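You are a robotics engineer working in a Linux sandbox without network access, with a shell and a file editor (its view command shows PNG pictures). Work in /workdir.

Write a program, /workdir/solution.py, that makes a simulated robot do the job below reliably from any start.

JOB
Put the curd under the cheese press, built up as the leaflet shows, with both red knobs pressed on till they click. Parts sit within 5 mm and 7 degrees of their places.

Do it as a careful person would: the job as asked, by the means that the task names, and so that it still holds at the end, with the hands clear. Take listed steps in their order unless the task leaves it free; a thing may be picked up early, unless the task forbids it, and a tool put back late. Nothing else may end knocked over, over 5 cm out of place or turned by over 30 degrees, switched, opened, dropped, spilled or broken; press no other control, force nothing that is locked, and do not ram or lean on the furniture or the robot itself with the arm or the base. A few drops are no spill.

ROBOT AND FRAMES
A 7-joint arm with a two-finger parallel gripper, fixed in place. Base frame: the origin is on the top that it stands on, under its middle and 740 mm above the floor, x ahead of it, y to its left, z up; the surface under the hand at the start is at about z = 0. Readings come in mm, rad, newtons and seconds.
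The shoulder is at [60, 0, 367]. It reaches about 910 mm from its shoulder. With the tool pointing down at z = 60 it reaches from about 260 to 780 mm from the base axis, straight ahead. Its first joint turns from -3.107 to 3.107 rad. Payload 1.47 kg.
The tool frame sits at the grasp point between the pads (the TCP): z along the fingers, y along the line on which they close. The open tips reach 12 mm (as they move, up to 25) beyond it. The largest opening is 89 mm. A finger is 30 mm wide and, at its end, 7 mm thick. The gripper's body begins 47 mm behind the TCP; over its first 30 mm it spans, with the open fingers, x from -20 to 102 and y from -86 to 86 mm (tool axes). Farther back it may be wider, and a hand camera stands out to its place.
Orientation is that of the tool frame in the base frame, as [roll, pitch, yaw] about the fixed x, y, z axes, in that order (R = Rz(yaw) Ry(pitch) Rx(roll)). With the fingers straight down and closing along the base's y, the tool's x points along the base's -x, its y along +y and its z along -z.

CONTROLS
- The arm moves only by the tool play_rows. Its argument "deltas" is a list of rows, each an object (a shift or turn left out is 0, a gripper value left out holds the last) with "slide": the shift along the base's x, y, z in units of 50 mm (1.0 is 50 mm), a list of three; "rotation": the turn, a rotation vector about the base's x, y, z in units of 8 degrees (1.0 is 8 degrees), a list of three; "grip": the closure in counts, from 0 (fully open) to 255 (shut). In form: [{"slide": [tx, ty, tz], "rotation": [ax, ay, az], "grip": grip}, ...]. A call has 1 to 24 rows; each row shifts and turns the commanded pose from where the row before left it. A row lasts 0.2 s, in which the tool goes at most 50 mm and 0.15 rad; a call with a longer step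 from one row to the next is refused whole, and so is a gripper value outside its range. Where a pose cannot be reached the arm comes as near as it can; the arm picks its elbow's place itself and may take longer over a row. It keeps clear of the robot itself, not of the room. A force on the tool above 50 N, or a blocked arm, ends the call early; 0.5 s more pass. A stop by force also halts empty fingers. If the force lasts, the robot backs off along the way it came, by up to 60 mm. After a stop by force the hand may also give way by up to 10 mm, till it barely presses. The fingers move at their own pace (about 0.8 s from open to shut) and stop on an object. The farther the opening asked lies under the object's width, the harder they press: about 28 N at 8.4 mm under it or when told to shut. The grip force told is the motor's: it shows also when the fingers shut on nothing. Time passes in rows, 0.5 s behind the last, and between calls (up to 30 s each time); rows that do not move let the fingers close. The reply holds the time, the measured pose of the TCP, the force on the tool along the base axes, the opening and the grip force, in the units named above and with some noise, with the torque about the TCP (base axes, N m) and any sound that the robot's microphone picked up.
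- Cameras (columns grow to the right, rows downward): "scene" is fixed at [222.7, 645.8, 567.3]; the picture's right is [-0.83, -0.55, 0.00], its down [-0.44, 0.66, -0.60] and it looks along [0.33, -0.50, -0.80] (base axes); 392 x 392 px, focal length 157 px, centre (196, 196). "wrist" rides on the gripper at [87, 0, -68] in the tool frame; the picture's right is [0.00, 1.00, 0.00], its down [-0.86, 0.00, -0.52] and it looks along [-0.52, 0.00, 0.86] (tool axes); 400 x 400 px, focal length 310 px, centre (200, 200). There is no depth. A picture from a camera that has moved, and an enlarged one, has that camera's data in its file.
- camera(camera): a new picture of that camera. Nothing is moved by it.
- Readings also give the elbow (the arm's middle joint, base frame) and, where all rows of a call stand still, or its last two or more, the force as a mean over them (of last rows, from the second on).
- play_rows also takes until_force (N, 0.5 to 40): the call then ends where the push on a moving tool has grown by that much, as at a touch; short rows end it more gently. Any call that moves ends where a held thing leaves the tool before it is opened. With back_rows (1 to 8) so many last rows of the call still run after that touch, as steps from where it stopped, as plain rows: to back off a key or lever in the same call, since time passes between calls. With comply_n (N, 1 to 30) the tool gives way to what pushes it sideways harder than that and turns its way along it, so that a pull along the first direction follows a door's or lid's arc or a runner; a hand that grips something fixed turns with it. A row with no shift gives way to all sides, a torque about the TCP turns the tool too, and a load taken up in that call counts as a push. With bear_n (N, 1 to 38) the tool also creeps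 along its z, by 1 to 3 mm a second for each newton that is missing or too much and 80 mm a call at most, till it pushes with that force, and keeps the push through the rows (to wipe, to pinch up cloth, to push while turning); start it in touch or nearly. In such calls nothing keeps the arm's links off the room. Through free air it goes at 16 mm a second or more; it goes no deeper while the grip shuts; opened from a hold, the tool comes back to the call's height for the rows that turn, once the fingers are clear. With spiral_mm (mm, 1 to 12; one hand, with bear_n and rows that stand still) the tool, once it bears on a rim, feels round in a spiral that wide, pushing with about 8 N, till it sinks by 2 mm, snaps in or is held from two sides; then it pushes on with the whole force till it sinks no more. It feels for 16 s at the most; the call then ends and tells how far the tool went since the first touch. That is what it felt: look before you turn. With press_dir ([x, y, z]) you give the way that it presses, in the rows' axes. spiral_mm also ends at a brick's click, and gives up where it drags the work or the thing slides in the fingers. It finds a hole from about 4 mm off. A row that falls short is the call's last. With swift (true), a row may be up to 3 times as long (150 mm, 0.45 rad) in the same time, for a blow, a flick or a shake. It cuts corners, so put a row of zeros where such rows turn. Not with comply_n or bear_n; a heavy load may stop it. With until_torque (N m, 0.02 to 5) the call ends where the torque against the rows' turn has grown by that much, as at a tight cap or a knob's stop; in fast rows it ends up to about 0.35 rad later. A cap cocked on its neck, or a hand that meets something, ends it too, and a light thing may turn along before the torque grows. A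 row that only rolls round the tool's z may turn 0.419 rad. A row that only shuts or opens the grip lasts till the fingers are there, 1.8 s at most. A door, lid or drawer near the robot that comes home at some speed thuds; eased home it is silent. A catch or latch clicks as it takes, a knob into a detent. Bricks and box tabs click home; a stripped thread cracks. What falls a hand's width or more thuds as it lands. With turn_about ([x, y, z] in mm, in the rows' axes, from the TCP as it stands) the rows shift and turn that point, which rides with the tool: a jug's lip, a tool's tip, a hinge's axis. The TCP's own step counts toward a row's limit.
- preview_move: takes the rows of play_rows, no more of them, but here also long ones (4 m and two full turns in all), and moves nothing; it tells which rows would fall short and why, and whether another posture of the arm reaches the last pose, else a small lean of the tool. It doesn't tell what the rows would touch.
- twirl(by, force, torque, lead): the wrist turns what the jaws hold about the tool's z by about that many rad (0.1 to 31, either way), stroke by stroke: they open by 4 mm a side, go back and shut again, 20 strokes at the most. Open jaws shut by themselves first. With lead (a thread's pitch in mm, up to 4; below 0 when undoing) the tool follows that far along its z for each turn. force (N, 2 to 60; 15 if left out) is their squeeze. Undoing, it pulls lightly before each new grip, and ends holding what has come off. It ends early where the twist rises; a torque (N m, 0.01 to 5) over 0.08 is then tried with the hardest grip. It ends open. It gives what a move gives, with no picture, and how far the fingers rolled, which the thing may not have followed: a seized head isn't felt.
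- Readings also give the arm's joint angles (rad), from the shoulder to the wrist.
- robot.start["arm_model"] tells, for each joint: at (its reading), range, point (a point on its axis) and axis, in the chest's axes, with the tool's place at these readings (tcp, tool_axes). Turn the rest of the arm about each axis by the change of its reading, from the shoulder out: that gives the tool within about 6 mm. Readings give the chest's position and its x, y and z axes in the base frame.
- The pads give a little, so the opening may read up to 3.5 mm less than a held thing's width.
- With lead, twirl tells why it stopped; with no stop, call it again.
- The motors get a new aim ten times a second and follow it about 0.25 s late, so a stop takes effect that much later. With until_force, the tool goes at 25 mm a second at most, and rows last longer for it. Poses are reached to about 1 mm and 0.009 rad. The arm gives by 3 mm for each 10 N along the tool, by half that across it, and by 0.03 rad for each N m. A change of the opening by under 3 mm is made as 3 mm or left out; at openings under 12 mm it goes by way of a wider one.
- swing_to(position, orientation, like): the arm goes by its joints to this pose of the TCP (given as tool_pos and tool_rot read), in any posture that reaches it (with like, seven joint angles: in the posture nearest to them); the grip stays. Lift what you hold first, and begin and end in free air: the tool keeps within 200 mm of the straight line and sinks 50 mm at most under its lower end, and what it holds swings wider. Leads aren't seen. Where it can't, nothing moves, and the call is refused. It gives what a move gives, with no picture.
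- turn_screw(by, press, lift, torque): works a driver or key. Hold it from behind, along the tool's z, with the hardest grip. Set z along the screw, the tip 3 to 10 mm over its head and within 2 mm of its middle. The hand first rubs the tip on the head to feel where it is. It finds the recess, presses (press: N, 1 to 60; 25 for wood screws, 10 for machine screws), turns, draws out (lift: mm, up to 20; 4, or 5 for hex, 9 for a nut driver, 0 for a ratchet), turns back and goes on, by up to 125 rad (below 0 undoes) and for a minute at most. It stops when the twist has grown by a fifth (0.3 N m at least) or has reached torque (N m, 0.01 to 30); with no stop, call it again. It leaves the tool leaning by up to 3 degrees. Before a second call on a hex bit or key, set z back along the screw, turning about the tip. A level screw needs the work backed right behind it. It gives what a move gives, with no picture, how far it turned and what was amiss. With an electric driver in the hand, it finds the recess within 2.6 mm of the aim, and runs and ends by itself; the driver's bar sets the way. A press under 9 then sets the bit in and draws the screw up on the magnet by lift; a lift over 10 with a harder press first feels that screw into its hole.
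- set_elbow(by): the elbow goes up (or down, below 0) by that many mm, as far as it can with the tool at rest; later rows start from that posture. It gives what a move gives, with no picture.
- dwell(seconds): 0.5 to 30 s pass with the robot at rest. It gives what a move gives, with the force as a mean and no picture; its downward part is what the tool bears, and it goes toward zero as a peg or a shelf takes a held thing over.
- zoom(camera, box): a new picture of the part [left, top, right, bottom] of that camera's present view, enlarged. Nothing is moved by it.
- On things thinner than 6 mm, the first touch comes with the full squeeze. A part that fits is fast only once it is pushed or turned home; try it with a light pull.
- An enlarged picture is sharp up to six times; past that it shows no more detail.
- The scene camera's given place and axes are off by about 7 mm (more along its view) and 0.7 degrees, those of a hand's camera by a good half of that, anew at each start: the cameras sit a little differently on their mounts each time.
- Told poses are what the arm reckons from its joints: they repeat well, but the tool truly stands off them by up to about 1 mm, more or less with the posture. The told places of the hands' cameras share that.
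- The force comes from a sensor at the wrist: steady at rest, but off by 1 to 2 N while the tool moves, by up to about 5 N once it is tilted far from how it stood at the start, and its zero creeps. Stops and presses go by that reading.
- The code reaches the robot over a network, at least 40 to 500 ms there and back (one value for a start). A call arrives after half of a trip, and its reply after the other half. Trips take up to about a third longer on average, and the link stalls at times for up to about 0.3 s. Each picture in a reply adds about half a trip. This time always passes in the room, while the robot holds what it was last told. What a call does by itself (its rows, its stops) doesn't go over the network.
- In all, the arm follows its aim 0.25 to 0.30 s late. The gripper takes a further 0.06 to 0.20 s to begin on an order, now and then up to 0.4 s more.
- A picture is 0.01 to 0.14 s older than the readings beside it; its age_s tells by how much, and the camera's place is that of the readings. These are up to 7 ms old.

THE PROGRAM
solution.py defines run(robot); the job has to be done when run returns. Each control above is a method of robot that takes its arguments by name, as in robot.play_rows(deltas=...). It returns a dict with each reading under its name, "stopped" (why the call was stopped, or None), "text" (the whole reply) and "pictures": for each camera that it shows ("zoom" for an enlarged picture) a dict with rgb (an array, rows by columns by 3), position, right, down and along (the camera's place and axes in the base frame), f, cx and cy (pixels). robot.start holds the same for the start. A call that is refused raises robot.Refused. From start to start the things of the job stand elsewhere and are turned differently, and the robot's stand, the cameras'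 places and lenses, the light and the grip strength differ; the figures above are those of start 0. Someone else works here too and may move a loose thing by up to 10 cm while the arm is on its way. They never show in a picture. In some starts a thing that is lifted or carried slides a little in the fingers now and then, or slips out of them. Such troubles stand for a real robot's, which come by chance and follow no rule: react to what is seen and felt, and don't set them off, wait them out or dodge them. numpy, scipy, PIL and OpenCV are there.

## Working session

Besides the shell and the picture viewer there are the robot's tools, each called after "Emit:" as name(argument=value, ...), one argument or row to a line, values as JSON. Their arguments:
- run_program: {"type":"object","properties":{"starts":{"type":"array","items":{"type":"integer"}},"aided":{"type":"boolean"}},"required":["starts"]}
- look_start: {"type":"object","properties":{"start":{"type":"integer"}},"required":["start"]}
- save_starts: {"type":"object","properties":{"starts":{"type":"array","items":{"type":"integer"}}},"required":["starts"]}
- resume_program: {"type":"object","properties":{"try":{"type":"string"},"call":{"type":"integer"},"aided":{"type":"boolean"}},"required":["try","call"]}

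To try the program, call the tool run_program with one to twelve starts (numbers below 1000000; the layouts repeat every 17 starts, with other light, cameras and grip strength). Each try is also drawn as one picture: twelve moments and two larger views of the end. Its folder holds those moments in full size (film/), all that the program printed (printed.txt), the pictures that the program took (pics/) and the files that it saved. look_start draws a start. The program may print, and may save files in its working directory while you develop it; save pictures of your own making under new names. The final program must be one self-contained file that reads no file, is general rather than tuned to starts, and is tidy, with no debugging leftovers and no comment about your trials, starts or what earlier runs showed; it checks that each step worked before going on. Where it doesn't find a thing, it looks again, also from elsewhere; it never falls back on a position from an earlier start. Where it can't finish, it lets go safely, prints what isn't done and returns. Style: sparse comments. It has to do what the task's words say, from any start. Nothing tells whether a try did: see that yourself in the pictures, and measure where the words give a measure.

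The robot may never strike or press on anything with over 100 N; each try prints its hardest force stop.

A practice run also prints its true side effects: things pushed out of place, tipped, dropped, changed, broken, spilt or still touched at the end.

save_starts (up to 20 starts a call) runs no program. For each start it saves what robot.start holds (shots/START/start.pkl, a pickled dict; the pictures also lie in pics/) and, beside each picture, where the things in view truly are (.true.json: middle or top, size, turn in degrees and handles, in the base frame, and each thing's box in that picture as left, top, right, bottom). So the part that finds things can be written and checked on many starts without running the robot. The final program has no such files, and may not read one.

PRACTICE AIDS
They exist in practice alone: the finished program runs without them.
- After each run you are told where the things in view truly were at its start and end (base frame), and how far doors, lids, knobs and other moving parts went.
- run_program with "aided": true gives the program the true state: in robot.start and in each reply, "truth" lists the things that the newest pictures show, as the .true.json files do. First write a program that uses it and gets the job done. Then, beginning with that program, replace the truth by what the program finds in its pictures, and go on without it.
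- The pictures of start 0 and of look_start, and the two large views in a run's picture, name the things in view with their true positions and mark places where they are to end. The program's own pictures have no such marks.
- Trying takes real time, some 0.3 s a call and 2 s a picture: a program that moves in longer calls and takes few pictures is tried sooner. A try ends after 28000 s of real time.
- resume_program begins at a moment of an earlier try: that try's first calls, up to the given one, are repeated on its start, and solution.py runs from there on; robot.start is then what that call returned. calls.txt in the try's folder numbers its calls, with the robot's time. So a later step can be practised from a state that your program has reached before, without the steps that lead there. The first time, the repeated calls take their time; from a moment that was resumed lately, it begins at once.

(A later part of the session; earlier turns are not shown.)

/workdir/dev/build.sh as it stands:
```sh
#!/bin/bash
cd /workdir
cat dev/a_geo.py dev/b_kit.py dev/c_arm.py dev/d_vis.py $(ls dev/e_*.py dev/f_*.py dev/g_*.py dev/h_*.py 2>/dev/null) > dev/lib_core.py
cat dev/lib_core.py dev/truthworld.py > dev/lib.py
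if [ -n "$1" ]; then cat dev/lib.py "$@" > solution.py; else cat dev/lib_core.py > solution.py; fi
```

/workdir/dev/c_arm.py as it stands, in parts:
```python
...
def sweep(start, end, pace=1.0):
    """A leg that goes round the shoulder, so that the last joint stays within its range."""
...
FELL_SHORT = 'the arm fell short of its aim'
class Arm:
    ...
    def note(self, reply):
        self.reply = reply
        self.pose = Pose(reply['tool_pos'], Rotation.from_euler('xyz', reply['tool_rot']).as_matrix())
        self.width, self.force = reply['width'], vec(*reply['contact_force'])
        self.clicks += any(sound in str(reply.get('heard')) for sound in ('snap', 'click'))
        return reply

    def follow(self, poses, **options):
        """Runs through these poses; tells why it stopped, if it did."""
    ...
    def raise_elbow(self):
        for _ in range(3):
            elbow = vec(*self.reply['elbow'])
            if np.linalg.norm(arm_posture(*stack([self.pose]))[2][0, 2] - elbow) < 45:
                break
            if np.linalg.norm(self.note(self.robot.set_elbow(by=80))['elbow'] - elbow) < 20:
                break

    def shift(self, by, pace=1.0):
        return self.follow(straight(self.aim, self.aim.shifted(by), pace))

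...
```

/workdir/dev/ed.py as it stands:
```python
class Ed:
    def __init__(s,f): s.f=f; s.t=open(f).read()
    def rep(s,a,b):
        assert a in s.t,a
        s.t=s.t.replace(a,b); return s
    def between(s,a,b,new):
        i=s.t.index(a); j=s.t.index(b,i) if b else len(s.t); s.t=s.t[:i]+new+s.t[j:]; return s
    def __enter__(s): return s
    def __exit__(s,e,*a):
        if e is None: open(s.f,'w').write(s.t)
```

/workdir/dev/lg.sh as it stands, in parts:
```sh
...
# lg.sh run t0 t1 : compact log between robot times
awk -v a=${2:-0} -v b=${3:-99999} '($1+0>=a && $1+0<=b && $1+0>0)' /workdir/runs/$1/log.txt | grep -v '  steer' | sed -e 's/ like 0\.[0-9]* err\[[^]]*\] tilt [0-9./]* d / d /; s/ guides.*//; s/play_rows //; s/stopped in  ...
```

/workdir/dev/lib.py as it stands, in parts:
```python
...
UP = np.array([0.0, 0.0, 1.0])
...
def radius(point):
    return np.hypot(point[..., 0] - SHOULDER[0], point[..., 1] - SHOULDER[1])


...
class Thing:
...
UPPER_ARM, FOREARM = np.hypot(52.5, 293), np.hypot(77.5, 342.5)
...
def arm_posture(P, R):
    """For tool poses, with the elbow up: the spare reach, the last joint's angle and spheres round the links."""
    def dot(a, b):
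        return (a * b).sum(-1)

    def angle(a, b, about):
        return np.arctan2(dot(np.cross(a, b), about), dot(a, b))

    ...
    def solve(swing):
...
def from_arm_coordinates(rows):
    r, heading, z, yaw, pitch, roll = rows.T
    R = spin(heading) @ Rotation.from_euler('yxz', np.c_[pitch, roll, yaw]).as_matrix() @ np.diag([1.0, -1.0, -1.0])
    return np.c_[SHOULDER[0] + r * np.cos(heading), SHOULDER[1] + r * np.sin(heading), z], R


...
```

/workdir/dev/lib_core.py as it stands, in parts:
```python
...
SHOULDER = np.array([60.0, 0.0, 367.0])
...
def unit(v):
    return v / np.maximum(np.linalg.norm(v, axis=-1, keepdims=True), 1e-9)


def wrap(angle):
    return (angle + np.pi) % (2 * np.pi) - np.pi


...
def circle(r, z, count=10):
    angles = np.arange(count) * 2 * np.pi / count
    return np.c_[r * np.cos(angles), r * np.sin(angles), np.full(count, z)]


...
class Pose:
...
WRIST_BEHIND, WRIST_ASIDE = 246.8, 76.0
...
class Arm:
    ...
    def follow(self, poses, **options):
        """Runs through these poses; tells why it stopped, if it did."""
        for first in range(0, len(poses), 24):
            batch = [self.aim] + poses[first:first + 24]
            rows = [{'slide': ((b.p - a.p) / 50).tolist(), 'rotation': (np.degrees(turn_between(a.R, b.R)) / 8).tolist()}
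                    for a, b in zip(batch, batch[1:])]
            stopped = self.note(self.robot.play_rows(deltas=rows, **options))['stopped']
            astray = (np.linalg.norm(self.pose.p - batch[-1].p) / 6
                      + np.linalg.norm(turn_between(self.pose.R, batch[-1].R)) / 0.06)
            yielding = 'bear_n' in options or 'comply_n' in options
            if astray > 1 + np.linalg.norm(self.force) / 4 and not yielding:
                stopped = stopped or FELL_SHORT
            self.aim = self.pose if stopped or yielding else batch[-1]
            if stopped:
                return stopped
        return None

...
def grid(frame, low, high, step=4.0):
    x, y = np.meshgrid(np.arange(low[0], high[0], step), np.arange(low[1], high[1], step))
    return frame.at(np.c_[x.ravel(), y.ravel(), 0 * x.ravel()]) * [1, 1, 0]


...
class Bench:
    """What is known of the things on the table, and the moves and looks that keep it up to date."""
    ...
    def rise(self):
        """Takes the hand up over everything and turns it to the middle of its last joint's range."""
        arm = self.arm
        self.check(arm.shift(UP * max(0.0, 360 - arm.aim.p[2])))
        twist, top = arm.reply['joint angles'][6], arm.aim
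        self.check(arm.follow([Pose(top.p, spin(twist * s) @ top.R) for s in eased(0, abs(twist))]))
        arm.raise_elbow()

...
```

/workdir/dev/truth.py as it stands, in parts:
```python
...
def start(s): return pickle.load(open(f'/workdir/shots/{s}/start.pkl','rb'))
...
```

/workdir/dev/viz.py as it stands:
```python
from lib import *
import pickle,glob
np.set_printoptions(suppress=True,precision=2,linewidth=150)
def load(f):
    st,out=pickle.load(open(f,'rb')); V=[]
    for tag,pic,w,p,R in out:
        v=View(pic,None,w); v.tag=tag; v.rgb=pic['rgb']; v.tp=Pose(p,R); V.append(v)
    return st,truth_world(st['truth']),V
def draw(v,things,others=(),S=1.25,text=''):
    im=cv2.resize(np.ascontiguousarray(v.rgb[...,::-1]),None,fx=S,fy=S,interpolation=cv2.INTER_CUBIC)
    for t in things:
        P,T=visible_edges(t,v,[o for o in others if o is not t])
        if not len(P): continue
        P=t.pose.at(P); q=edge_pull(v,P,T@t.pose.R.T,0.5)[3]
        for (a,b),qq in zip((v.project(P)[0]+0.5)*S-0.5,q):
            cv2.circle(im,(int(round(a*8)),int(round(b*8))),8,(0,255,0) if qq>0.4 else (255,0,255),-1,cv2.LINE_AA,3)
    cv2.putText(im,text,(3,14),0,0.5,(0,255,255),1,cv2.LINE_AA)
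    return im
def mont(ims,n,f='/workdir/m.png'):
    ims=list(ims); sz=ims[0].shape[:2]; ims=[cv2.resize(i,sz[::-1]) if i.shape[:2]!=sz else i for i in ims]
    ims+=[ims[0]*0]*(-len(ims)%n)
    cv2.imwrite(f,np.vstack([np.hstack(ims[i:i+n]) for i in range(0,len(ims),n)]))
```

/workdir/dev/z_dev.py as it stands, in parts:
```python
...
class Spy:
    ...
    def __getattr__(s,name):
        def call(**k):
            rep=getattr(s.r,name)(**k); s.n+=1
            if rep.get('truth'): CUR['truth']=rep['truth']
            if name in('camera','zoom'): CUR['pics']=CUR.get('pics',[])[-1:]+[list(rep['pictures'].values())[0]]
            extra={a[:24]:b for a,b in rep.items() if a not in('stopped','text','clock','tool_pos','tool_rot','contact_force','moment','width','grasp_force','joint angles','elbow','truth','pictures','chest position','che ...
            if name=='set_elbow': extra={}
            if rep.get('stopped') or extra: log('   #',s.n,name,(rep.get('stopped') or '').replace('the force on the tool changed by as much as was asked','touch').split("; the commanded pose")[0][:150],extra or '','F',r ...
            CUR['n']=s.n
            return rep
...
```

Emit:
run_program(
  starts=[2,7,8,11,15,6],
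  aided=true,
)

```text
start 2: the program ran to its end; ended at 591 s after 345 calls; force stops 0; side effects: none; picture: runs/017_start2/film.png
truly, at the start (base frame, mm): cheese press base middle [506.0, -105.0, 42.0], turned 134.0 degrees; guide rod middle [603.0, -297.0, 143.0], turned 134.0 degrees; guide rod middle [317.0, -3.0, 143.0], turned 134.0 degrees; whey dish middle [716.0, -396.0, 24.0], turned -13.0 degrees; draining rack middle [832.0, -273.0, 27.0], turned 121.0 degrees; curd hoop middle [729.0, -136.0, 52.0], turned 138.0 degrees; press follower middle [656.0, -12.0, 44.0], turned 4.0 degrees; pressing bar middle [301.0, 163.0, 62.0], turned -136.0 degrees; large iron weight middle [433.0, 122.0, 25.0], turned -179.0 degrees; medium iron weight middle [355.0, 75.0, 23.0], turned 64.0 degrees; small iron weight middle [591.0, -241.0, 22.0], turned 27.0 degrees; top tie bar middle [537.0, 135.0, 31.0], turned 134.0 degrees; rod end knob middle [577.0, 158.0, 16.0], turned 146.0 degrees; dairy board middle [549.0, -63.0, 17.0], turned 134.0 degrees; cheese press leaflet middle [328.0, -301.0, 133.0], turned 123.0 degrees
truly, at the end (base frame, mm): cheese press base middle [506.0, -105.0, 42.0], turned 134.0 degrees; guide rod middle [572.0, -173.0, 164.0], turned 144.0 degrees; guide rod middle [440.0, -37.0, 164.0], turned 130.0 degrees; whey dish middle [506.0, -104.0, 69.0], turned 96.0 degrees; draining rack middle [508.0, -105.0, 76.0], turned 135.0 degrees; curd hoop middle [506.0, -104.0, 114.0], turned -177.0 degrees; press follower middle [507.0, -104.0, 151.0], turned -8.0 degrees; pressing bar middle [507.0, -105.0, 219.0], turned 134.0 degrees; large iron weight middle [508.0, -105.0, 208.0], turned 151.0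 degrees; medium iron weight middle [507.0, -105.0, 228.0], turned 36.0 degrees; small iron weight middle [507.0, -105.0, 245.0], turned 38.0 degrees; top tie bar middle [506.0, -105.0, 274.0], turned 134.0 degrees; rod end knob middle [440.0, -36.0, 291.0], turned -125.0 degrees; rod end knob middle [572.0, -173.0, 291.0], turned 176.0 degrees; dairy board middle [549.0, -63.0, 17.0], turned 134.0 degrees; cheese press leaflet middle [328.0, -301.0, 133.0], turned 123.0 degrees
done 13 None
off 1 2 1 2 1 1 1 2 1 1 0 1 1 clicks 2

start 7: the program ran to its end; ended at 672 s after 358 calls; force stops 0; side effects: none; picture: runs/017_start7/film.png
truly, at the start (base frame, mm): cheese press base middle [365.0, -338.0, 42.0], turned 2.0 degrees; guide rod middle [158.0, -281.0, 143.0], turned 2.0 degrees; guide rod middle [568.0, -265.0, 143.0], turned 2.0 degrees; whey dish middle [30.0, -232.0, 20.0], turned 109.0 degrees; draining rack middle [32.0, -412.0, 27.0], turned -39.0 degrees; curd hoop middle [174.0, -425.0, 52.0], turned 2.0 degrees; press follower middle [274.0, -522.0, 44.0], turned -92.0 degrees; pressing bar middle [702.0, -365.0, 62.0], turned 92.0 degrees; large iron weight middle [776.0, -414.0, 20.0], turned -176.0 degrees; medium iron weight middle [530.0, -444.0, 23.0], turned 2.0 degrees; small iron weight middle [445.0, -447.0, 22.0], turned 2.0 degrees; top tie bar middle [523.0, -522.0, 31.0], turned 2.0 degrees; rod end knob middle [554.0, -315.0, 24.0], turned 77.0 degrees; rod end knob middle [593.0, -382.0, 24.0], turned -155.0 degrees; dairy board middle [368.0, -398.0, 17.0], turned 2.0 degrees
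truly, at the end (base frame, mm): cheese press base middle [366.0, -338.0, 42.0], turned 2.0 degrees; guide rod middle [271.0, -342.0, 164.0], turned 15.0 degrees; guide rod middle [460.0, -335.0, 164.0], turned -10.0 degrees; whey dish middle [365.0, -338.0, 69.0], turned -179.0 degrees; draining rack middle [366.0, -338.0, 76.0], turned 2.0 degrees; curd hoop middle [366.0, -338.0, 114.0], turned 30.0 degrees; press follower middle [367.0, -339.0, 151.0], turned -71.0 degrees; pressing bar middle [365.0, -338.0, 219.0], turned 2.0 degrees; large iron weight middle [366.0, -338.0, 208.0], turned -151.0 degrees; medium iron weight middle [366.0, -338.0, 228.0], turned 57.0 degrees; small iron weight middle [366.0, -338.0, 245.0], turned 33.0 degrees; top tie bar middle [365.0, -338.0, 274.0], turned 2.0 degrees; rod end knob middle [461.0, -335.0, 291.0], turned 129.0 degrees; rod end knob middle [271.0, -342.0, 291.0], turned 62.0 degrees; cheese press leaflet middle [480.0, -82.0, 133.0], turned -8.0 degrees; dairy board middle [368.0, -398.0, 17.0], turned 2.0 degrees
done 13 None
off 1 0 0 2 1 1 1 0 0 0 1 1 1 clicks 2

start 8: the program ran to its end; ended at 937 s after 539 calls; force stops 0; side effects: none; picture: runs/017_start8/film.png
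truly, at the start (base frame, mm): cheese press base middle [448.0, 365.0, 42.0], turned 90.0 degrees; guide rod middle [382.0, 160.0, 143.0], turned 90.0 degrees; guide rod middle [385.0, 570.0, 143.0], turned 90.0 degrees; whey dish middle [466.0, 12.0, 24.0], turned 61.0 degrees; draining rack middle [629.0, -10.0, 27.0], turned -36.0 degrees; curd hoop middle [527.0, 169.0, 52.0], turned 90.0 degrees; press follower middle [645.0, 122.0, 44.0], turned 176.0 degrees; pressing bar middle [491.0, 699.0, 62.0], turned 180.0 degrees; large iron weight middle [549.0, 533.0, 25.0], turned -90.0 degrees; medium iron weight middle [463.0, 576.0, 23.0], turned 79.0 degrees; small iron weight middle [561.0, 293.0, 22.0], turned -17.0 degrees; top tie bar middle [639.0, 513.0, 31.0], turned 90.0 degrees; rod end knob middle [283.0, 608.0, 13.0], turned 117.0 degrees; rod end knob middle [394.0, 642.0, 24.0], turned -41.0 degrees; dairy board middle [508.0, 364.0, 17.0], turned 90.0 degrees; cheese press leaflet middle [182.0, 385.0, 133.0], turned 82.0 degrees
truly, at the end (base frame, mm): cheese press base middle [448.0, 365.0, 42.0], turned 90.0 degrees; guide rod middle [449.0, 459.0, 164.0], turned 79.0 degrees; whey dish middle [449.0, 365.0, 69.0], turned 149.0 degrees; draining rack middle [448.0, 365.0, 76.0], turned 90.0 degrees; curd hoop middle [448.0, 364.0, 114.0], turned 112.0 degrees; press follower middle [448.0, 365.0, 151.0], turned -152.0 degrees; pressing bar middle [450.0, 365.0, 219.0], turned 90.0 degrees; large iron weight middle [449.0, 365.0, 208.0], turned -124.0 degrees; medium iron weight middle [449.0, 365.0, 228.0], turned 129.0 degrees; top tie bar middle [449.0, 365.0, 274.0], turned 89.0 degrees; rod end knob middle [543.0, 7.0, 24.0],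 turned 105.0 degrees; rod end knob middle [448.0, 270.0, 291.0], turned -53.0 degrees; dairy board middle [508.0, 364.0, 17.0], turned 90.0 degrees
FAILED at 12 Trouble('the arm fell short of its aim') [(12, 'the arm fell short of its aim'), (12, 'the arm fell short of its aim'), (12, 'the arm fell short of its aim'), (12, 'the arm fell short of its aim'), (12, 'the arm fell short of its aim'), (12, 'the arm fell short of its aim'), (12, 'the arm fell short of its aim'), (12, 'the arm fell short of its aim')]
off 1 0 1 0 1 1 2 1 1 2 1 1 clicks 1

start 11: the program ran to its end; ended at 795 s after 431 calls; force stops 0; side effects: none; picture: runs/017_start11/film.png
truly, at the start (base frame, mm): cheese press base middle [522.0, 101.0, 42.0], turned 135.0 degrees; guide rod middle [620.0, -91.0, 143.0], turned 135.0 degrees; guide rod middle [332.0, 201.0, 143.0], turned 135.0 degrees; whey dish middle [692.0, -232.0, 22.0], turned -26.0 degrees; draining rack middle [796.0, -97.0, 27.0], turned -14.0 degrees; curd hoop middle [670.0, -15.0, 52.0], turned -130.0 degrees; press follower middle [758.0, 66.0, 44.0], turned -44.0 degrees; pressing bar middle [316.0, 367.0, 62.0], turned -135.0 degrees; large iron weight middle [430.0, 354.0, 25.0], turned 135.0 degrees; medium iron weight middle [493.0, 316.0, 23.0], turned 134.0 degrees; small iron weight middle [375.0, 305.0, 22.0], turned -163.0 degrees; top tie bar middle [552.0, 341.0, 31.0], turned 135.0 degrees; rod end knob middle [292.0, 476.0, 10.0], turned 59.0 degrees; rod end knob middle [451.0, 256.0, 24.0], turned -79.0 degrees; dairy board middle [565.0, 143.0, 17.0], turned 135.0 degrees; cheese press leaflet middle [410.0, -84.0, 133.0], turned 138.0 degrees
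truly, at the end (base frame, mm): cheese press base middle [522.0, 101.0, 42.0], turned 135.0 degrees; guide rod middle [590.0, 33.0, 164.0], turned 147.0 degrees; guide rod middle [456.0, 168.0, 164.0], turned 121.0 degrees; whey dish middle [523.0, 101.0, 69.0], turned -27.0 degrees; draining rack middle [523.0, 102.0, 76.0], turned -45.0 degrees; curd hoop middle [524.0, 102.0, 114.0], turned -100.0 degrees; press follower middle [524.0, 103.0, 151.0], turned -37.0 degrees; pressing bar middle [523.0, 101.0, 219.0], turned 134.0 degrees; large iron weight middle [523.0, 102.0, 208.0], turned 133.0 degrees; medium iron weight middle [524.0, 102.0, 228.0], turned 110.0 degrees; small iron weight middle [523.0, 101.0, 245.0], turned 165.0 degrees; top tie bar middle [523.0, 100.0, 274.0], turned 135.0 degrees; rod end knob middle [456.0, 168.0, 291.0], turned -82.0 degrees; rod end knob middle [590.0, 33.0, 291.0], turned 101.0 degrees; cheese press leaflet middle [410.0, -84.0, 133.0], turned 138.0 degrees; dairy board middle [565.0, 143.0, 17.0], turned 135.0 degrees
done 13 [(0, 'the fingers missed it'), (0, 'it does not sit in its place')]
off 1 1 2 3 2 1 1 1 2 1 2 2 1 clicks 2

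start 15: the program ran to its end; ended at 688 s after 373 calls; force stops 0; side effects: none; picture: runs/017_start15/film.png
truly, at the start (base frame, mm): cheese press base middle [350.0, -335.0, 42.0], turned 0.0 degrees; guide rod middle [145.0, -270.0, 143.0], turned 0.0 degrees; guide rod middle [555.0, -270.0, 143.0], turned 0.0 degrees; whey dish middle [11.0, -276.0, 24.0], turned 135.0 degrees; draining rack middle [-3.0, -530.0, 27.0], turned 149.0 degrees; curd hoop middle [305.0, -473.0, 52.0], turned 3.0 degrees; press follower middle [149.0, -545.0, 44.0], turned -175.0 degrees; pressing bar middle [685.0, -375.0, 62.0], turned 90.0 degrees; large iron weight middle [564.0, -454.0, 25.0], turned -48.0 degrees; medium iron weight middle [510.0, -317.0, 23.0], turned 178.0 degrees; small iron weight middle [601.0, -228.0, 18.0], turned -167.0 degrees; top tie bar middle [500.0, -525.0, 31.0], turned 0.0 degrees; rod end knob middle [784.0, -358.0, 10.0], turned 151.0 degrees; rod end knob middle [762.0, -304.0, 13.0], turned -79.0 degrees; cheese press leaflet middle [449.0, -84.0, 133.0], turned -3.0 degrees; dairy board middle [350.0, -395.0, 17.0], turned 0.0 degrees
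truly, at the end (base frame, mm): cheese press base middle [350.0, -335.0, 42.0], turned 0.0 degrees; guide rod middle [255.0, -334.0, 164.0], turned 13.0 degrees; guide rod middle [445.0, -336.0, 164.0], turned -13.0 degrees; whey dish middle [350.0, -335.0, 69.0], turned 97.0 degrees; draining rack middle [350.0, -335.0, 76.0], turned 180.0 degrees; curd hoop middle [350.0, -335.0, 114.0], turned 17.0 degrees; press follower middle [351.0, -335.0, 151.0], turned -143.0 degrees; pressing bar middle [351.0, -336.0, 219.0], turned -1.0 degrees; large iron weight middle [351.0, -336.0, 208.0], turned -40.0 degrees; medium iron weight middle [351.0, -337.0, 228.0], turned 119.0 degrees; small iron weight middle [350.0, -336.0, 245.0], turned -93.0 degrees; top tie bar middle [350.0, -335.0, 274.0], turned -1.0 degrees; rod end knob middle [164.0, -493.0, 27.0], turned 57.0 degrees; rod end knob middle [762.0, -304.0, 13.0], turned -79.0 degrees; dairy board middle [350.0, -395.0, 17.0], turned 0.0 degrees
FAILED at 11 Trouble('the arm fell short of its aim') [(11, 'the arm fell short of its aim'), (11, 'the arm fell short of its aim'), (11, 'the arm fell short of its aim'), (11, 'the arm fell short of its aim'), (11, 'the arm fell short of its aim'), (11, 'the arm fell short of its aim'), (11, 'the arm fell short of its aim'), (11, 'the arm fell short of its aim')]
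off 0 0 0 1 1 1 1 1 2 1 0 clicks 0

start 6: the program ran to its end; ended at 1156 s after 542 calls; force stops 0; side effects: none; picture: runs/017_start6/film.png
truly, at the start (base frame, mm): cheese press base middle [447.0, 342.0, 42.0], turned 91.0 degrees; guide rod middle [387.0, 135.0, 143.0], turned 91.0 degrees; guide rod middle [378.0, 545.0, 143.0], turned 91.0 degrees; whey dish middle [345.0, 12.0, 22.0], turned -78.0 degrees; draining rack middle [656.0, 153.0, 27.0], turned 168.0 degrees; curd hoop middle [497.0, 160.0, 52.0], turned -5.0 degrees; press follower middle [642.0, 4.0, 44.0], turned 161.0 degrees; pressing bar middle [480.0, 677.0, 62.0], turned -179.0 degrees; large iron weight middle [554.0, 589.0, 25.0], turned 91.0 degrees; medium iron weight middle [517.0, 522.0, 23.0], turned -179.0 degrees; small iron weight middle [579.0, 370.0, 22.0], turned 43.0 degrees; top tie bar middle [634.0, 496.0, 31.0], turned 91.0 degrees; rod end knob middle [457.0, 559.0, 24.0], turned -109.0 degrees; rod end knob middle [316.0, 585.0, 13.0], turned 102.0 degrees; cheese press leaflet middle [206.0, 466.0, 133.0], turned 89.0 degrees
truly, at the end (base frame, mm): cheese press base middle [447.0, 342.0, 42.0], turned 91.0 degrees; guide rod middle [449.0, 247.0, 164.0], turned 102.0 degrees; pressing bar middle [448.0, 342.0, 219.0], turned -89.0 degrees; rod end knob middle [518.0, 88.0, 24.0], turned 157.0 degrees; dairy board middle [507.0, 343.0, 17.0], turned 91.0 degrees
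FAILED at 12 Trouble('the arm fell short of its aim') [(12, 'there is no way to take it'), (12, 'there is no way to take it'), (12, 'the arm fell short of its aim'), (12, 'the arm fell short of its aim'), (12, 'the arm fell short of its aim'), (12, 'the arm fell short of its aim'), (12, 'the arm fell short of its aim'), (12, 'the arm fell short of its aim')]
off 1 1 2 1 1 1 1 1 ? ? 1 318 clicks 1
```

```bash
cd /workdir/dev; for s in 8 15 6; do echo == $s; L=$(grep -n "PICK.*knob" ../runs/017_start$s/log.txt | head -1 | cut -d: -f1); tail -n +$L ../runs/017_start$s/log.txt | grep -v steer | sed -e 's/ like 0\.[0-9]* err\[[^]]*\] tilt [0-9./]* d / d /; s/ guides.*//; s/play_rows //; s/stopped in row/row/; s/  */ /g; s/\[ /[/g' | cut -c1-260 | head -40 | tail -n +$([ $s = 15 ] && echo 1 || echo 9) | head -26; done
```

```text
== 8
 520.8 offset 1.5 pic57 like 0.76 err[-0.4 -0. 0.5] tilt 0.1/0 off [0.1 -0.2 1.5]
 538.3 # 290 {'heard': 'snap'} F [-0.5, -0.3, 26.1] w 0.0
 545.0 pressed 1 #292
 545.0 offset 1.3 pic58 like 0.80 err[0.2 -0.2 1.2] tilt 0.2/0 off [-0. -0.8 1.1]
 545.0 PICK second knob #293
 551.8 confirm True pic59 like 0.79 err[-0.2 -0.9 -0.9] tilt 90.1/90
 563.6 confirm True pic60 like 0.72 err[-0.4 -0.8 -1.2] tilt 90.1/90
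 573.4 picked #304 direct=False cost 47 pitch 90 aside -11 width 26.0 force [-0.4 -0.1 -0.3]
 592.5 held True pic61 d [0.3 0.1 -0.6] [0. 0.1 -0. ]
 593.7 # 313 row 13: touch F [-0.5, 0.2, 0.9] w 26.0
 600.1 set aside at [-358.2 -98. 21.5] 26
 600.1 PICK second knob #315
 604.1 confirm True pic62 like 0.78 err[-0.7 0.1 -1.4] tilt 0.0/0
 610.3 confirm True pic63 like 0.76 err[-0.9 0.1 -1.1] tilt 0.0/0
 618.4 picked #327 direct=True cost 9 pitch 0 aside 0 width 25.2 force [-0.1 0. 0. ]
 618.4 # 328 {'out of reach, approached': 'row 19 (row 19: joint 1, 6 at its end (1 is at the shoulder); short by 9.0 mm and 0.017 rad)'} F [-0.4, 0.2, -0.4] w 25.2
 623.9 # 330 {'out of reach, approached': 'row 2 (row 2: joint 1, 6 at its end (1 is at the shoulder); short by 17.0 mm and 0.035 rad)'} F [-0.4, -0.1, 0.0] w 25.2
 625.9 # 332 {'out of reach, approached': 'row 2 (row 2: joint 1, 6 at its end (1 is at the shoulder); short by 17.0 mm and 0.035 rad)'} F [-0.1, 0.1, -0.2] w 25.2
 628.0 TROUBLE #333 the arm fell short of its aim ['insert', 'carry', 'go', 'check']
 634.9 held True pic64 d [0.2 0.1 -0.6] [0.1 -0.2 0. ]
 636.0 # 340 row 12: touch F [-0.1, 0.2, 0.5] w 25.2
 642.1 set aside at [-357.9 -97. 14.7] 0
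 642.1 PICK second knob #342
 645.9 confirm True pic65 like 0.78 err[-0.8 -0. -1.4] tilt 0.0/0
 650.9 confirm True pic66 like 0.79 err[-1.4 -0.1 -1. ] tilt 0.0/0
 659.0 picked #354 direct=True cost 11 pitch -15 aside 0 width 25.2 force [-0.3 0.1 -0.1]
== 15
 494.6 PICK first knob #253
 500.3 confirm True pic55 like 0.82 err[-0.2 0.1 -0.5] tilt 180.0/180
 517.5 confirm True pic56 like 0.80 err[-0.3 0.5 -0.8] tilt 180.0/180
 529.2 picked #265 direct=False cost 22 pitch 150 aside 0 width 25.3 force [-0.5 -0.8 -0.2]
 544.0 held True pic57 d [-0.3 0.1 -0.1] [0.2 0. -0.1]
 545.0 # 273 row 14: touch F [-0.3, -0.9, 0.9] w 25.3
 551.5 set aside at [-195.4 -155.5 29.8] 90
 551.5 PICK first knob #275
 556.8 confirm True pic58 like 0.63 err[-0.3 -0.1 -0.8] tilt 90.1/90
 560.8 # 281 {'out of reach, approached': 'row 7 (row 7: joint 7 at its end (1 is at the shoulder); short by 8.0 mm and 0.105 rad)'} F [-0.2, -0.3, 0.6] w 31.7
 563.9 # 283 {'out of reach, approached': 'row 2 (row 2: joint 6, 7 at its end (1 is at the shoulder); short by 6.0 mm and 0.07 rad)'} F [-0.3, -0.7, 0.5] w 31.7
 565.9 # 285 {'out of reach, approached': 'row 2 (row 2: joint 6, 7 at its end (1 is at the shoulder); short by 6.0 mm and 0.07 rad)'} F [-0.3, -0.7, 0.6] w 31.7
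 568.0 TROUBLE #286 the arm fell short of its aim ['pick', 'approach', 'go', 'check']
 568.0 PICK first knob #286
 574.3 confirm True pic59 like 0.64 err[-0.1 0. -1. ] tilt 90.4/90
 578.0 # 293 {'out of reach, approached': 'row 7 (row 7: joint 7 at its end (1 is at the shoulder); short by 7.0 mm and 0.087 rad)'} F [-0.3, -0.4, 0.7] w 31.7
 581.2 # 295 {'out of reach, approached': 'row 2 (row 2: joint 6, 7 at its end (1 is at the shoulder); short by 6.0 mm and 0.07 rad)'} F [-0.3, -0.6, 0.1] w 31.7
 583.2 # 297 {'out of reach, approached': 'row 2 (row 2: joint 6, 7 at its end (1 is at the shoulder); short by 6.0 mm and 0.07 rad)'} F [-1.3, -0.4, 0.6] w 31.7
 585.2 TROUBLE #298 the arm fell short of its aim ['pick', 'approach', 'go', 'check']
 585.2 PICK first knob #298
 591.2 confirm True pic60 like 0.63 err[-0.3 0. -1.2] tilt 90.0/90
 594.9 # 305 {'out of reach, approached': 'row 7 (row 7: joint 7 at its end (1 is at the shoulder); short by 7.0 mm and 0.087 rad)'} F [-0.4, -0.4, 0.1] w 31.7
 597.9 # 307 {'out of reach, approached': 'row 2 (row 2: joint 6, 7 at its end (1 is at the shoulder); short by 6.0 mm and 0.07 rad)'} F [-0.9, -0.4, 0.5] w 31.7
 599.9 # 309 {'out of reach, approached': 'row 2 (row 2: joint 6, 7 at its end (1 is at the shoulder); short by 6.0 mm and 0.07 rad)'} F [-0.5, -0.4, 0.5] w 31.7
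 601.9 TROUBLE #310 the arm fell short of its aim ['pick', 'approach', 'go', 'check']
 601.9 PICK first knob #310
== 6
 676.8 offset 2.0 pic60 like 0.83 err[-0.5 -0.3 0.2] tilt 0.3/0 off [-0.2 -0.3 1.9]
 694.1 # 319 {'heard': 'snap'} F [-0.7, 0.0, 19.3] w 0.0
 700.6 pressed 1 #321
 700.6 offset 1.7 pic61 like 0.77 err[0.4 -0.5 0.9] tilt 0.1/0 off [-0.5 -0.1 1.6]
 700.6 PICK second knob #322
 709.9 confirm False pic62 like 0.30 err[3.4 -0.9 -3. ] tilt 0.0/134
 709.9 SEEK second knob
 717.6 confirm False pic63 like 0.38 err[2.9 -0.5 -3. ] tilt 180.0/134
 719.6 confirm False pic64 like 0.39 err[2.9 -0.5 -3. ] tilt 180.0/134
 731.0 confirm True pic65 like 0.41 err[-1.2 0.2 -2.9] tilt 0.0/134
 731.0 found second knob [314.8 585.2 10.1]
 738.8 confirm False pic66 like 0.17 err[-1.2 0.2 -2.9] tilt 0.0/134
 738.8 SEEK second knob
 748.1 confirm False pic67 like 0.27 err[-0.4 -0.6 -3. ] tilt 0.0/134
 750.2 confirm False pic68 like 0.29 err[-0.4 -0.6 -3. ] tilt 0.0/134
 761.1 confirm True pic69 like 0.41 err[-1.1 0.6 -3.1] tilt 0.0/134
 761.1 found second knob [314.9 585.6 9.9]
 761.1 TROUBLE #353 there is no way to take it ['g', 'pick', 'approach', 'plan']
 761.1 SEEK second knob
 800.3 confirm True pic70 like 0.42 err[-0.8 0.8 -3.2] tilt 180.0/134
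 800.3 found second knob [315.2 585.8 9.8]
 800.3 PICK second knob #370
 802.2 confirm True pic71 like 0.40 err[-1.4 0.1 -3. ] tilt 0.0/134
 809.9 confirm False pic72 like 0.18 err[-1.4 0.1 -3. ] tilt 0.0/134
 809.9 SEEK second knob
 820.6 confirm False pic73 like 0.31 err[-0.8 -0.7 -3. ] tilt 0.0/134
```

```bash
cd /workdir/dev; python - <<'E'
from ed import Ed
with Ed('c_arm.py') as e:
    e.between("    swings = np.linspace(-1.35, 1.35, 19)","    centres = [foot",'''    swings = np.linspace(-2.4, 2.4, 25)
    _, y6, z5, *_ = solve(np.tile(swings, (len(P), 1)))
    miss = dot(y6, z5)
    cost = np.abs(swings[:-1] + 0.1) + 9 * ((miss[:, :-1] * miss[:, 1:] > 0) | (angle(z5, z, y6)[:, 1:] < 0))
    i, k = np.arange(len(P)), cost.argmin(1)
    share = np.clip(miss[i, k] / (miss[i, k] - miss[i, k + 1] + 1e-12), 0, 1)
    x6, y6, z5, side, wrist, elbow, span, up = (a[:, 0] for a in solve((swings[k] + 0.2 * share)[:, None]))
    z = z[:, 0]
    bend, twist = angle(z5, z, y6), angle(-x6, R[:, :, 0], z)
    spare = np.min([UPPER_ARM + FOREARM - span, (span - 185) / 2, (up + 0.7) * 100, radius(wrist) - 110,
                    (2.88 - np.abs(twist)) * 100, (bend - 0.1) * 60, 99 - 20 * cost[i, k]], axis=0)
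''')
E
./build.sh; cat > t9.py <<'E'
from viz import *
import lib
np.set_printoptions(precision=0,linewidth=200)
for r,z in ((821,40),(780,40),(720,40),(600,40),(450,40)):
  print('r',r)
  for yaw in (0,0.5,1,1.57,2.3):
    o=[]
    for p in (.3,.45,.6,.75,.9,1.05):
        # hand leaning with the fingers pointing outward (yaw 0)
        P,R=from_arm_coordinates(np.array([[r,0,z,yaw,-p,0]])); P=np.vstack([P,P-85*R[0,:,2],P+30*UP]); R=np.repeat(R,3,0)
        o.append(arm_posture(P,R)[0].min())
    print('  ',yaw,np.array(o))
E
python t9.py
```

```text
r 821
   0 [-36. -11.   3. -83. -83. -83.]
   0.5 [-44. -22.  -5.   4.   8.   9.]
   1 [-67. -55. -46. -41. -39. -40.]
   1.57 [-105. -110. -120. -132. -146. -163.]
   2.3 [-166. -203. -239. -275. -309. -341.]
r 780
   0 [  4.  14.  -4. -83. -83. -83.]
   0.5 [-4. 17. 18. 16. 19. 25.]
   1 [-27. -15.  -6.  -1.  -0.  -2.]
   1.57 [ -64.  -70.  -80.  -93. -108. -125.]
   2.3 [-126. -162. -199. -235. -269. -301.]
r 720
   0 [ 21.   4. -83. -83. -83. -83.]
   0.5 [27. 16. 12. 15. 21. 24.]
   1 [31. 38. 37. 40. 45. 44.]
   1.57 [ -5. -11. -22. -36. -52. -70.]
   2.3 [ -66. -103. -140. -176. -211. -244.]
r 600
   0 [  1. -83. -83. -83. -83. -83.]
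   0.5 [  9.   6.  10.  18.  15. -83.]
   1 [22. 24. 29. 35. 37. 26.]
   1.57 [38. 44. 52. 53. 47. 32.]
   2.3 [  36.   15.  -22.  -59.  -95. -130.]
r 450
   0 [ -83.  -83.  -83.  -83.  -93. -111.]
   0.5 [  1.   6.  13.  -4. -83. -83.]
   1 [11. 18. 26. 13.  2. -6.]
   1.57 [22. 31. 30. 21. 15. 11.]
   2.3 [23. 16. 12. 10.  9. 10.]
```

```bash
cd /workdir/dev; cp c_arm.py /tmp/c_arm_branch.py; cat > z_probe.py <<'E'

import pickle
def run(robot):
    np.set_printoptions(precision=2,suppress=True,linewidth=200)
    b=Bench(robot); arm=b.arm; b.rise(); rng=np.random.default_rng(1); D=[]
    def pose(r,z,yaw,p,h=-1.45): return Pose(*(a[0] for a in from_arm_coordinates(np.array([[r,h,z,yaw,p,0]]))))
    def move(t):
        rows=sweep(arm.aim,t); tr=[]
        for i in range(0,len(rows),4):
            st=arm.follow(rows[i:i+4]); tr.append((arm.pose.p,arm.pose.R,arm.reply['joint angles'],arm.reply['elbow']))
            if st: break
        D.append((st,tr)); return st
    print(robot.start['arm_model'])
    arm.follow(sweep(arm.aim,pose(450,420,0,0))); arm.raise_elbow(); n=0
    for k in range(110):
        yaw=rng.uniform(-2.3,2.3); p=rng.uniform(-1.05,0.5) if k%3 else 0.0
        t=pose(rng.uniform(430,650),rng.uniform(60,130),yaw,p)
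        st=move(t); arm.raise_elbow(); q=np.array(arm.reply['joint angles'])
        if st and st!=FELL_SHORT: print(k,st); break
        if st or (p==0 and (abs(q[4])>1.6 or abs(wrap(q[0]+1.45))>1.5)):
            n+=1; s2=arm.shift(UP*(430-arm.aim.p[2])); q2=np.array(arm.reply['joint angles']); z=arm.pose.p[2]; t0=arm.reply['clock']
            h=pose(400,450,0,0)
            try:
                rep=arm.note(robot.swing_to(position=h.p.tolist(),orientation=Rotation.from_matrix(h.R).as_euler('xyz').tolist(),like=[-1.45,0,0,1.6,0,1.5,0])); arm.aim=arm.pose
                print(k,bool(st),q,'up',bool(s2),round(z),'->',np.array(rep['joint angles']),rep['stopped'],round(rep['clock']-t0,1),np.linalg.norm(arm.pose.p-h.p).round(1))
            except robot.Refused as e: print(k,bool(st),q,'up',bool(s2),round(z),'refused',str(e)[:200])
            D.append(('reset',[]))
    pickle.dump(D,open('probe.pkl','wb'))
E
./build.sh dev/z_probe.py
```

```text
(no output)
```

Emit:
run_program(
  starts=[0],
  aided=true,
)

```text
start 0: the program ran to its end; ended at 988 s after 635 calls; force stops 0; side effects: none; picture: runs/018_start0/film.png
truly, at the start (base frame, mm): cheese press base middle [378.0, 384.0, 42.0], turned 90.0 degrees; guide rod middle [312.0, 180.0, 143.0], turned 90.0 degrees; guide rod middle [315.0, 590.0, 143.0], turned 90.0 degrees; whey dish middle [270.0, 74.0, 23.0], turned 80.0 degrees; draining rack middle [574.0, 68.0, 27.0], turned -1.0 degrees; curd hoop middle [409.0, 93.0, 52.0], turned 3.0 degrees; press follower middle [523.0, 292.0, 44.0], turned -105.0 degrees; pressing bar middle [421.0, 719.0, 62.0], turned 180.0 degrees; large iron weight middle [492.0, 628.0, 25.0], turned 90.0 degrees; medium iron weight middle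 [492.0, 543.0, 23.0], turned 90.0 degrees; small iron weight middle [301.0, 645.0, 22.0], turned 142.0 degrees; top tie bar middle [569.0, 533.0, 31.0], turned 90.0 degrees; rod end knob middle [328.0, 540.0, 24.0], turned 178.0 degrees; rod end knob middle [515.0, 427.0, 24.0], turned 159.0 degrees; cheese press leaflet middle [132.0, 395.0, 133.0], turned 89.0 degrees; dairy board middle [438.0, 384.0, 17.0], turned 90.0 degrees
truly, at the end (base frame, mm): cheese press base middle [378.0, 384.0, 42.0], turned 90.0 degrees; guide rod middle [312.0, 180.0, 143.0], turned 90.0 degrees; guide rod middle [315.0, 590.0, 143.0], turned 90.0 degrees; whey dish middle [270.0, 74.0, 23.0], turned 80.0 degrees; draining rack middle [574.0, 68.0, 27.0], turned -1.0 degrees; curd hoop middle [409.0, 93.0, 52.0], turned 3.0 degrees; press follower middle [523.0, 292.0, 44.0], turned -105.0 degrees; pressing bar middle [421.0, 719.0, 62.0], turned 180.0 degrees; large iron weight middle [492.0, 628.0, 25.0], turned 90.0 degrees; medium iron weight middle [492.0, 543.0, 23.0], turned 90.0 degrees; small iron weight middle [301.0, 645.0, 22.0], turned 142.0 degrees; top tie bar middle [569.0, 533.0, 31.0], turned 90.0 degrees; rod end knob middle [328.0, 540.0, 24.0], turned 178.0 degrees; rod end knob middle [515.0, 427.0, 24.0], turned 159.0 degrees
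{'at': [0.87755, -0.16633, 0.09721, 2.12983, 0.01745, 1.1774, -2.17538], 'range': [[-3.05433, 3.05433], [-2.02458, 2.05949], [-3.05433, 3.05433], [-0.05236, 3.15905], [-3.05433, 3.05433], [-1.65806, 3.10669], [-3.05433, 3.05433]], 'point': [[60.0, 0.0, 0.0], [60.0, 0.0, 0.0], [29.0, -37.3, 289.0], [58.0, 5.6, 297.6], [253.4, 291.2, 238.0], [253.4, 291.2, 238.0], [296.6, 353.7, 141.0]], 'axis': [[0.0, 0.0, 1.0], [-0.7692, 0.639, 0.0], [-0.1058, -0.1274, 0.9862], [-0.8268, 0.5623, -0.0161], [0.5246, 0.7602, -0.3832], [-0.8231, 0.5679, 0.0001], [0.0, 0.0002, -1.0]], 'slides': [False, False, False, False, False, False, False], 'tcp': [296.6, 353.8, -8.8], 'tool_axes': [[-1.0, -0.0006, 0.0], [-0.0006, 1.0, 0.0002], [0.0, 0.0002, -1.0]]}
27 False [-1.34  1.43 -0.56  0.48 -2.57 -1.29  1.96] up True 211 -> [-1.41 -0.26 -0.03  1.96 -0.01  1.44  0.01] None 6.0 0.3
36 True [-2.2   1.49  1.48  1.49  1.64 -1.22 -3.05] up True 168 -> [-1.44 -0.27 -0.01  1.97 -0.    1.44 -0.  ] None 5.1 0.7
39 False [-1.57  1.07  0.29  1.04  2.85 -1.06 -1.29] up True 326 -> [-1.4  -0.26 -0.05  1.96 -0.01  1.44  0.01] None 6.4 0.7
44 True [-1.55  1.44 -0.21  0.43 -2.61 -1.26  1.58] up True 222 -> [-1.39 -0.26 -0.05  1.96 -0.01  1.44  0.01] None 6.0 0.5
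63 False [-1.71  1.04  0.56  1.18  2.6  -1.07 -2.99] up True 350 -> [-1.42 -0.26 -0.02  1.96 -0.01  1.44  0.  ] None 5.9 0.2
66 False [-1.57  1.28  0.39  0.78  2.73 -1.13 -1.09] up True 262 -> [-1.41 -0.27 -0.04  1.97 -0.01  1.44  0.01] None 4.5 0.8
88 True [-1.71  1.68 -0.51  0.46 -1.84 -1.66  0.81] up True 359 -> [-1.4  -0.27 -0.04  1.97 -0.01  1.44  0.01] None 4.7 1.1
90 False [ 1.34 -1.32 -2.13  0.94  2.12 -1.3  -1.65] up True 274 -> [-1.38 -0.27 -0.06  1.96 -0.02  1.44  0.01] None 5.6 1.1
```

```bash
cd /workdir/dev; cat > t10.py <<'E'
from viz import *
np.set_printoptions(precision=2,suppress=True,linewidth=200)
D=pickle.load(open('../runs/018_start0/probe.pkl','rb'))
def plane(p,R):
    "in-plane and lateral angle of the tool against the forearm for an elbow-up arm"
    z=R[:,2]; foot=p-WRIST_BEHIND*z; x0=unit(np.cross(np.cross(UP,foot-SHOULDER),z)); w=foot+WRIST_ASIDE*x0
    span=np.linalg.norm(w-SHOULDER); out=unit((w-SHOULDER)*[1,1,0]); lean=np.arctan2(radius(w),w[2]-SHOULDER[2])
    fore=lean+np.arccos(np.clip((FOREARM**2+span**2-UPPER_ARM**2)/(2*FOREARM*span),-1,1))+np.arctan2(77.5,342.5)
    z5=out*np.sin(fore)+UP*np.cos(fore); side=np.cross(UP,out)
    return np.arctan2(np.cross(z5,z)@side,z5@z),np.arcsin(z@side)
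import matplotlib; matplotlib.use('Agg'); import matplotlib.pyplot as plt
fig,ax=plt.subplots(1,2,figsize=(15,7.5))
for st,tr in D:
    if not tr: continue
    X=np.array([[*plane(p,R),*q] for p,R,q,e in tr])
    ax[0].plot(X[:,0],X[:,1],c='0.85',lw=.5,zorder=0)
    for a,m in ((X[X[:,7]>0],'o'),(X[X[:,7]<=0],'x')):
        ax[0].scatter(a[:,0],a[:,1],c=a[:,6],vmin=-3.1,vmax=3.1,cmap='turbo',marker=m,s=22)
    for p,R,q,e in tr[-1:]:
        sp,tw,L,_=arm_posture(p[None],R[None]); ax[1].scatter(*plane(p,R),c=[abs(tw[0]-q[6]) if sp[0]>3 else -1],vmin=-1,vmax=3,cmap='turbo',s=20+np.linalg.norm(L[0,2]-e))
ax[0].set_title('q5 colour; x: q6<0'); ax[0].grid(); ax[1].grid(); plt.colorbar(ax[0].collections[0]); plt.colorbar(ax[1].collections[0]); plt.tight_layout(); plt.savefig('../m.png',dpi=85)
E
python t10.py
```

```text
Traceback (most recent call last):
  File "/workdir/dev/t10.py", line 11, in <module>
    import matplotlib; matplotlib.use('Agg'); import matplotlib.pyplot as plt
    ^^^^^^^^^^^^^^^^^
ModuleNotFoundError: No module named 'matplotlib'
```

View /workdir/m.png

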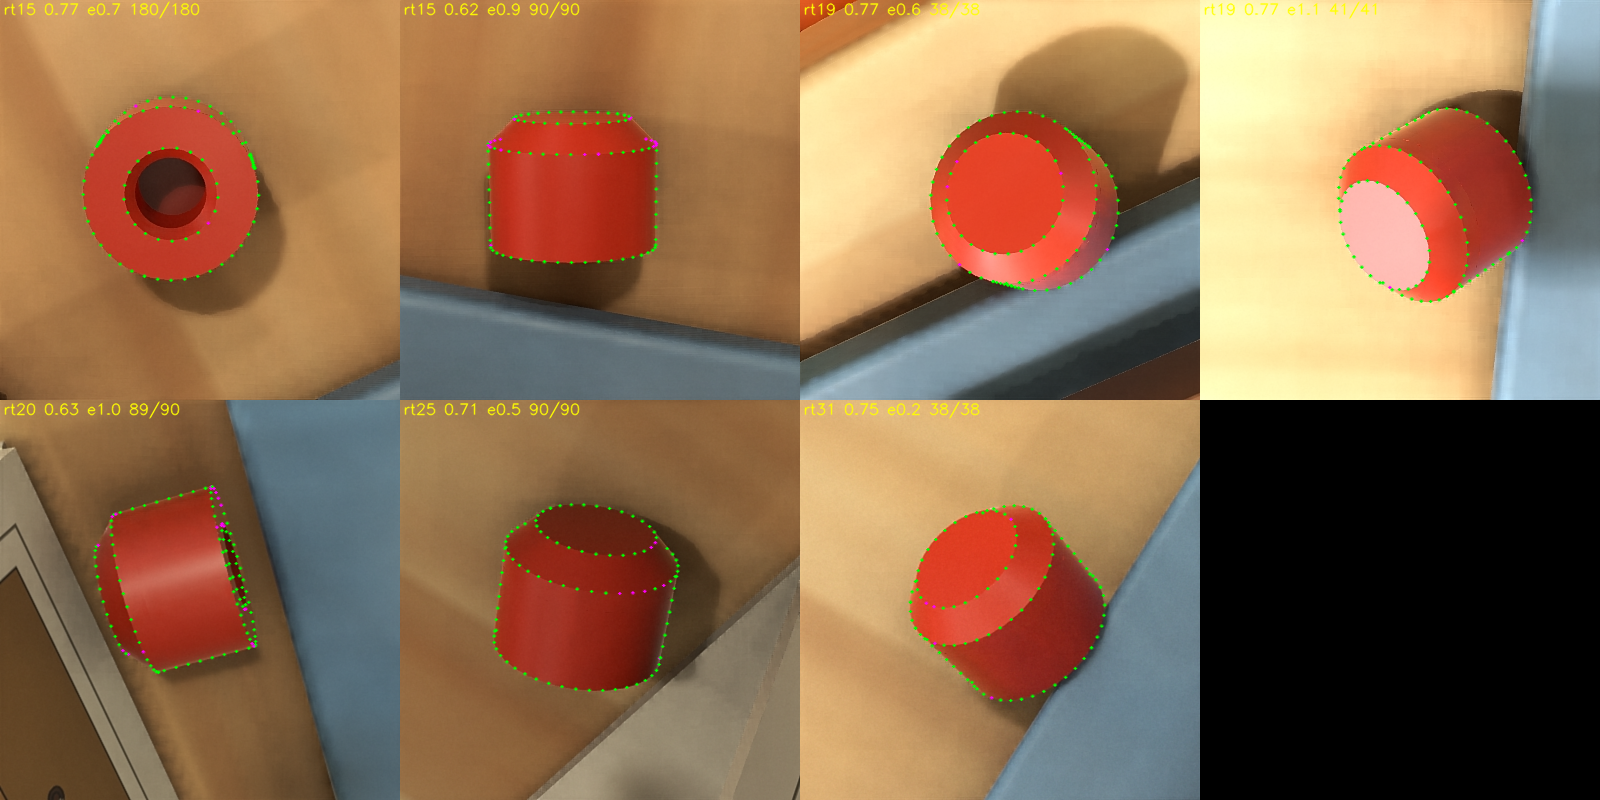

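```bash
cd /workdir/dev; python - <<'E'
from ed import Ed
with Ed('t10.py') as e:
    e.between("import matplotlib",None,'''im=np.full((760,1000,3),255,np.uint8); px=lambda a,b:(int(330+330*a),int(380-330*b))
for g in np.arange(-1,2.1,.5): cv2.line(im,px(g,-1.2),px(g,1.2),(200,200,200) if g else (0,0,0)); cv2.line(im,px(-1,g),px(2,g),(200,200,200) if g else (0,0,0))
for st,tr in D:
    if not tr: continue
    X=np.array([[*plane(p,R),*q] for p,R,q,e in tr])
    for a,b in zip(X,X[1:]): cv2.line(im,px(*a[:2]),px(*b[:2]),(225,225,225))
for st,tr in D:
    for p,R,q,e in tr:
        c=cv2.applyColorMap(np.uint8([[min(255,abs(q[4])/3.1*255)]]),cv2.COLORMAP_TURBO)[0,0].tolist()
        cv2.circle(im,px(*plane(p,R)),5,c,-1) if q[5]>0 else cv2.drawMarker(im,px(*plane(p,R)),c,cv2.MARKER_TILTED_CROSS,12,2)
cv2.imwrite('../m.png',im)
''')
E
python t10.py
```

```text
(no output)
```

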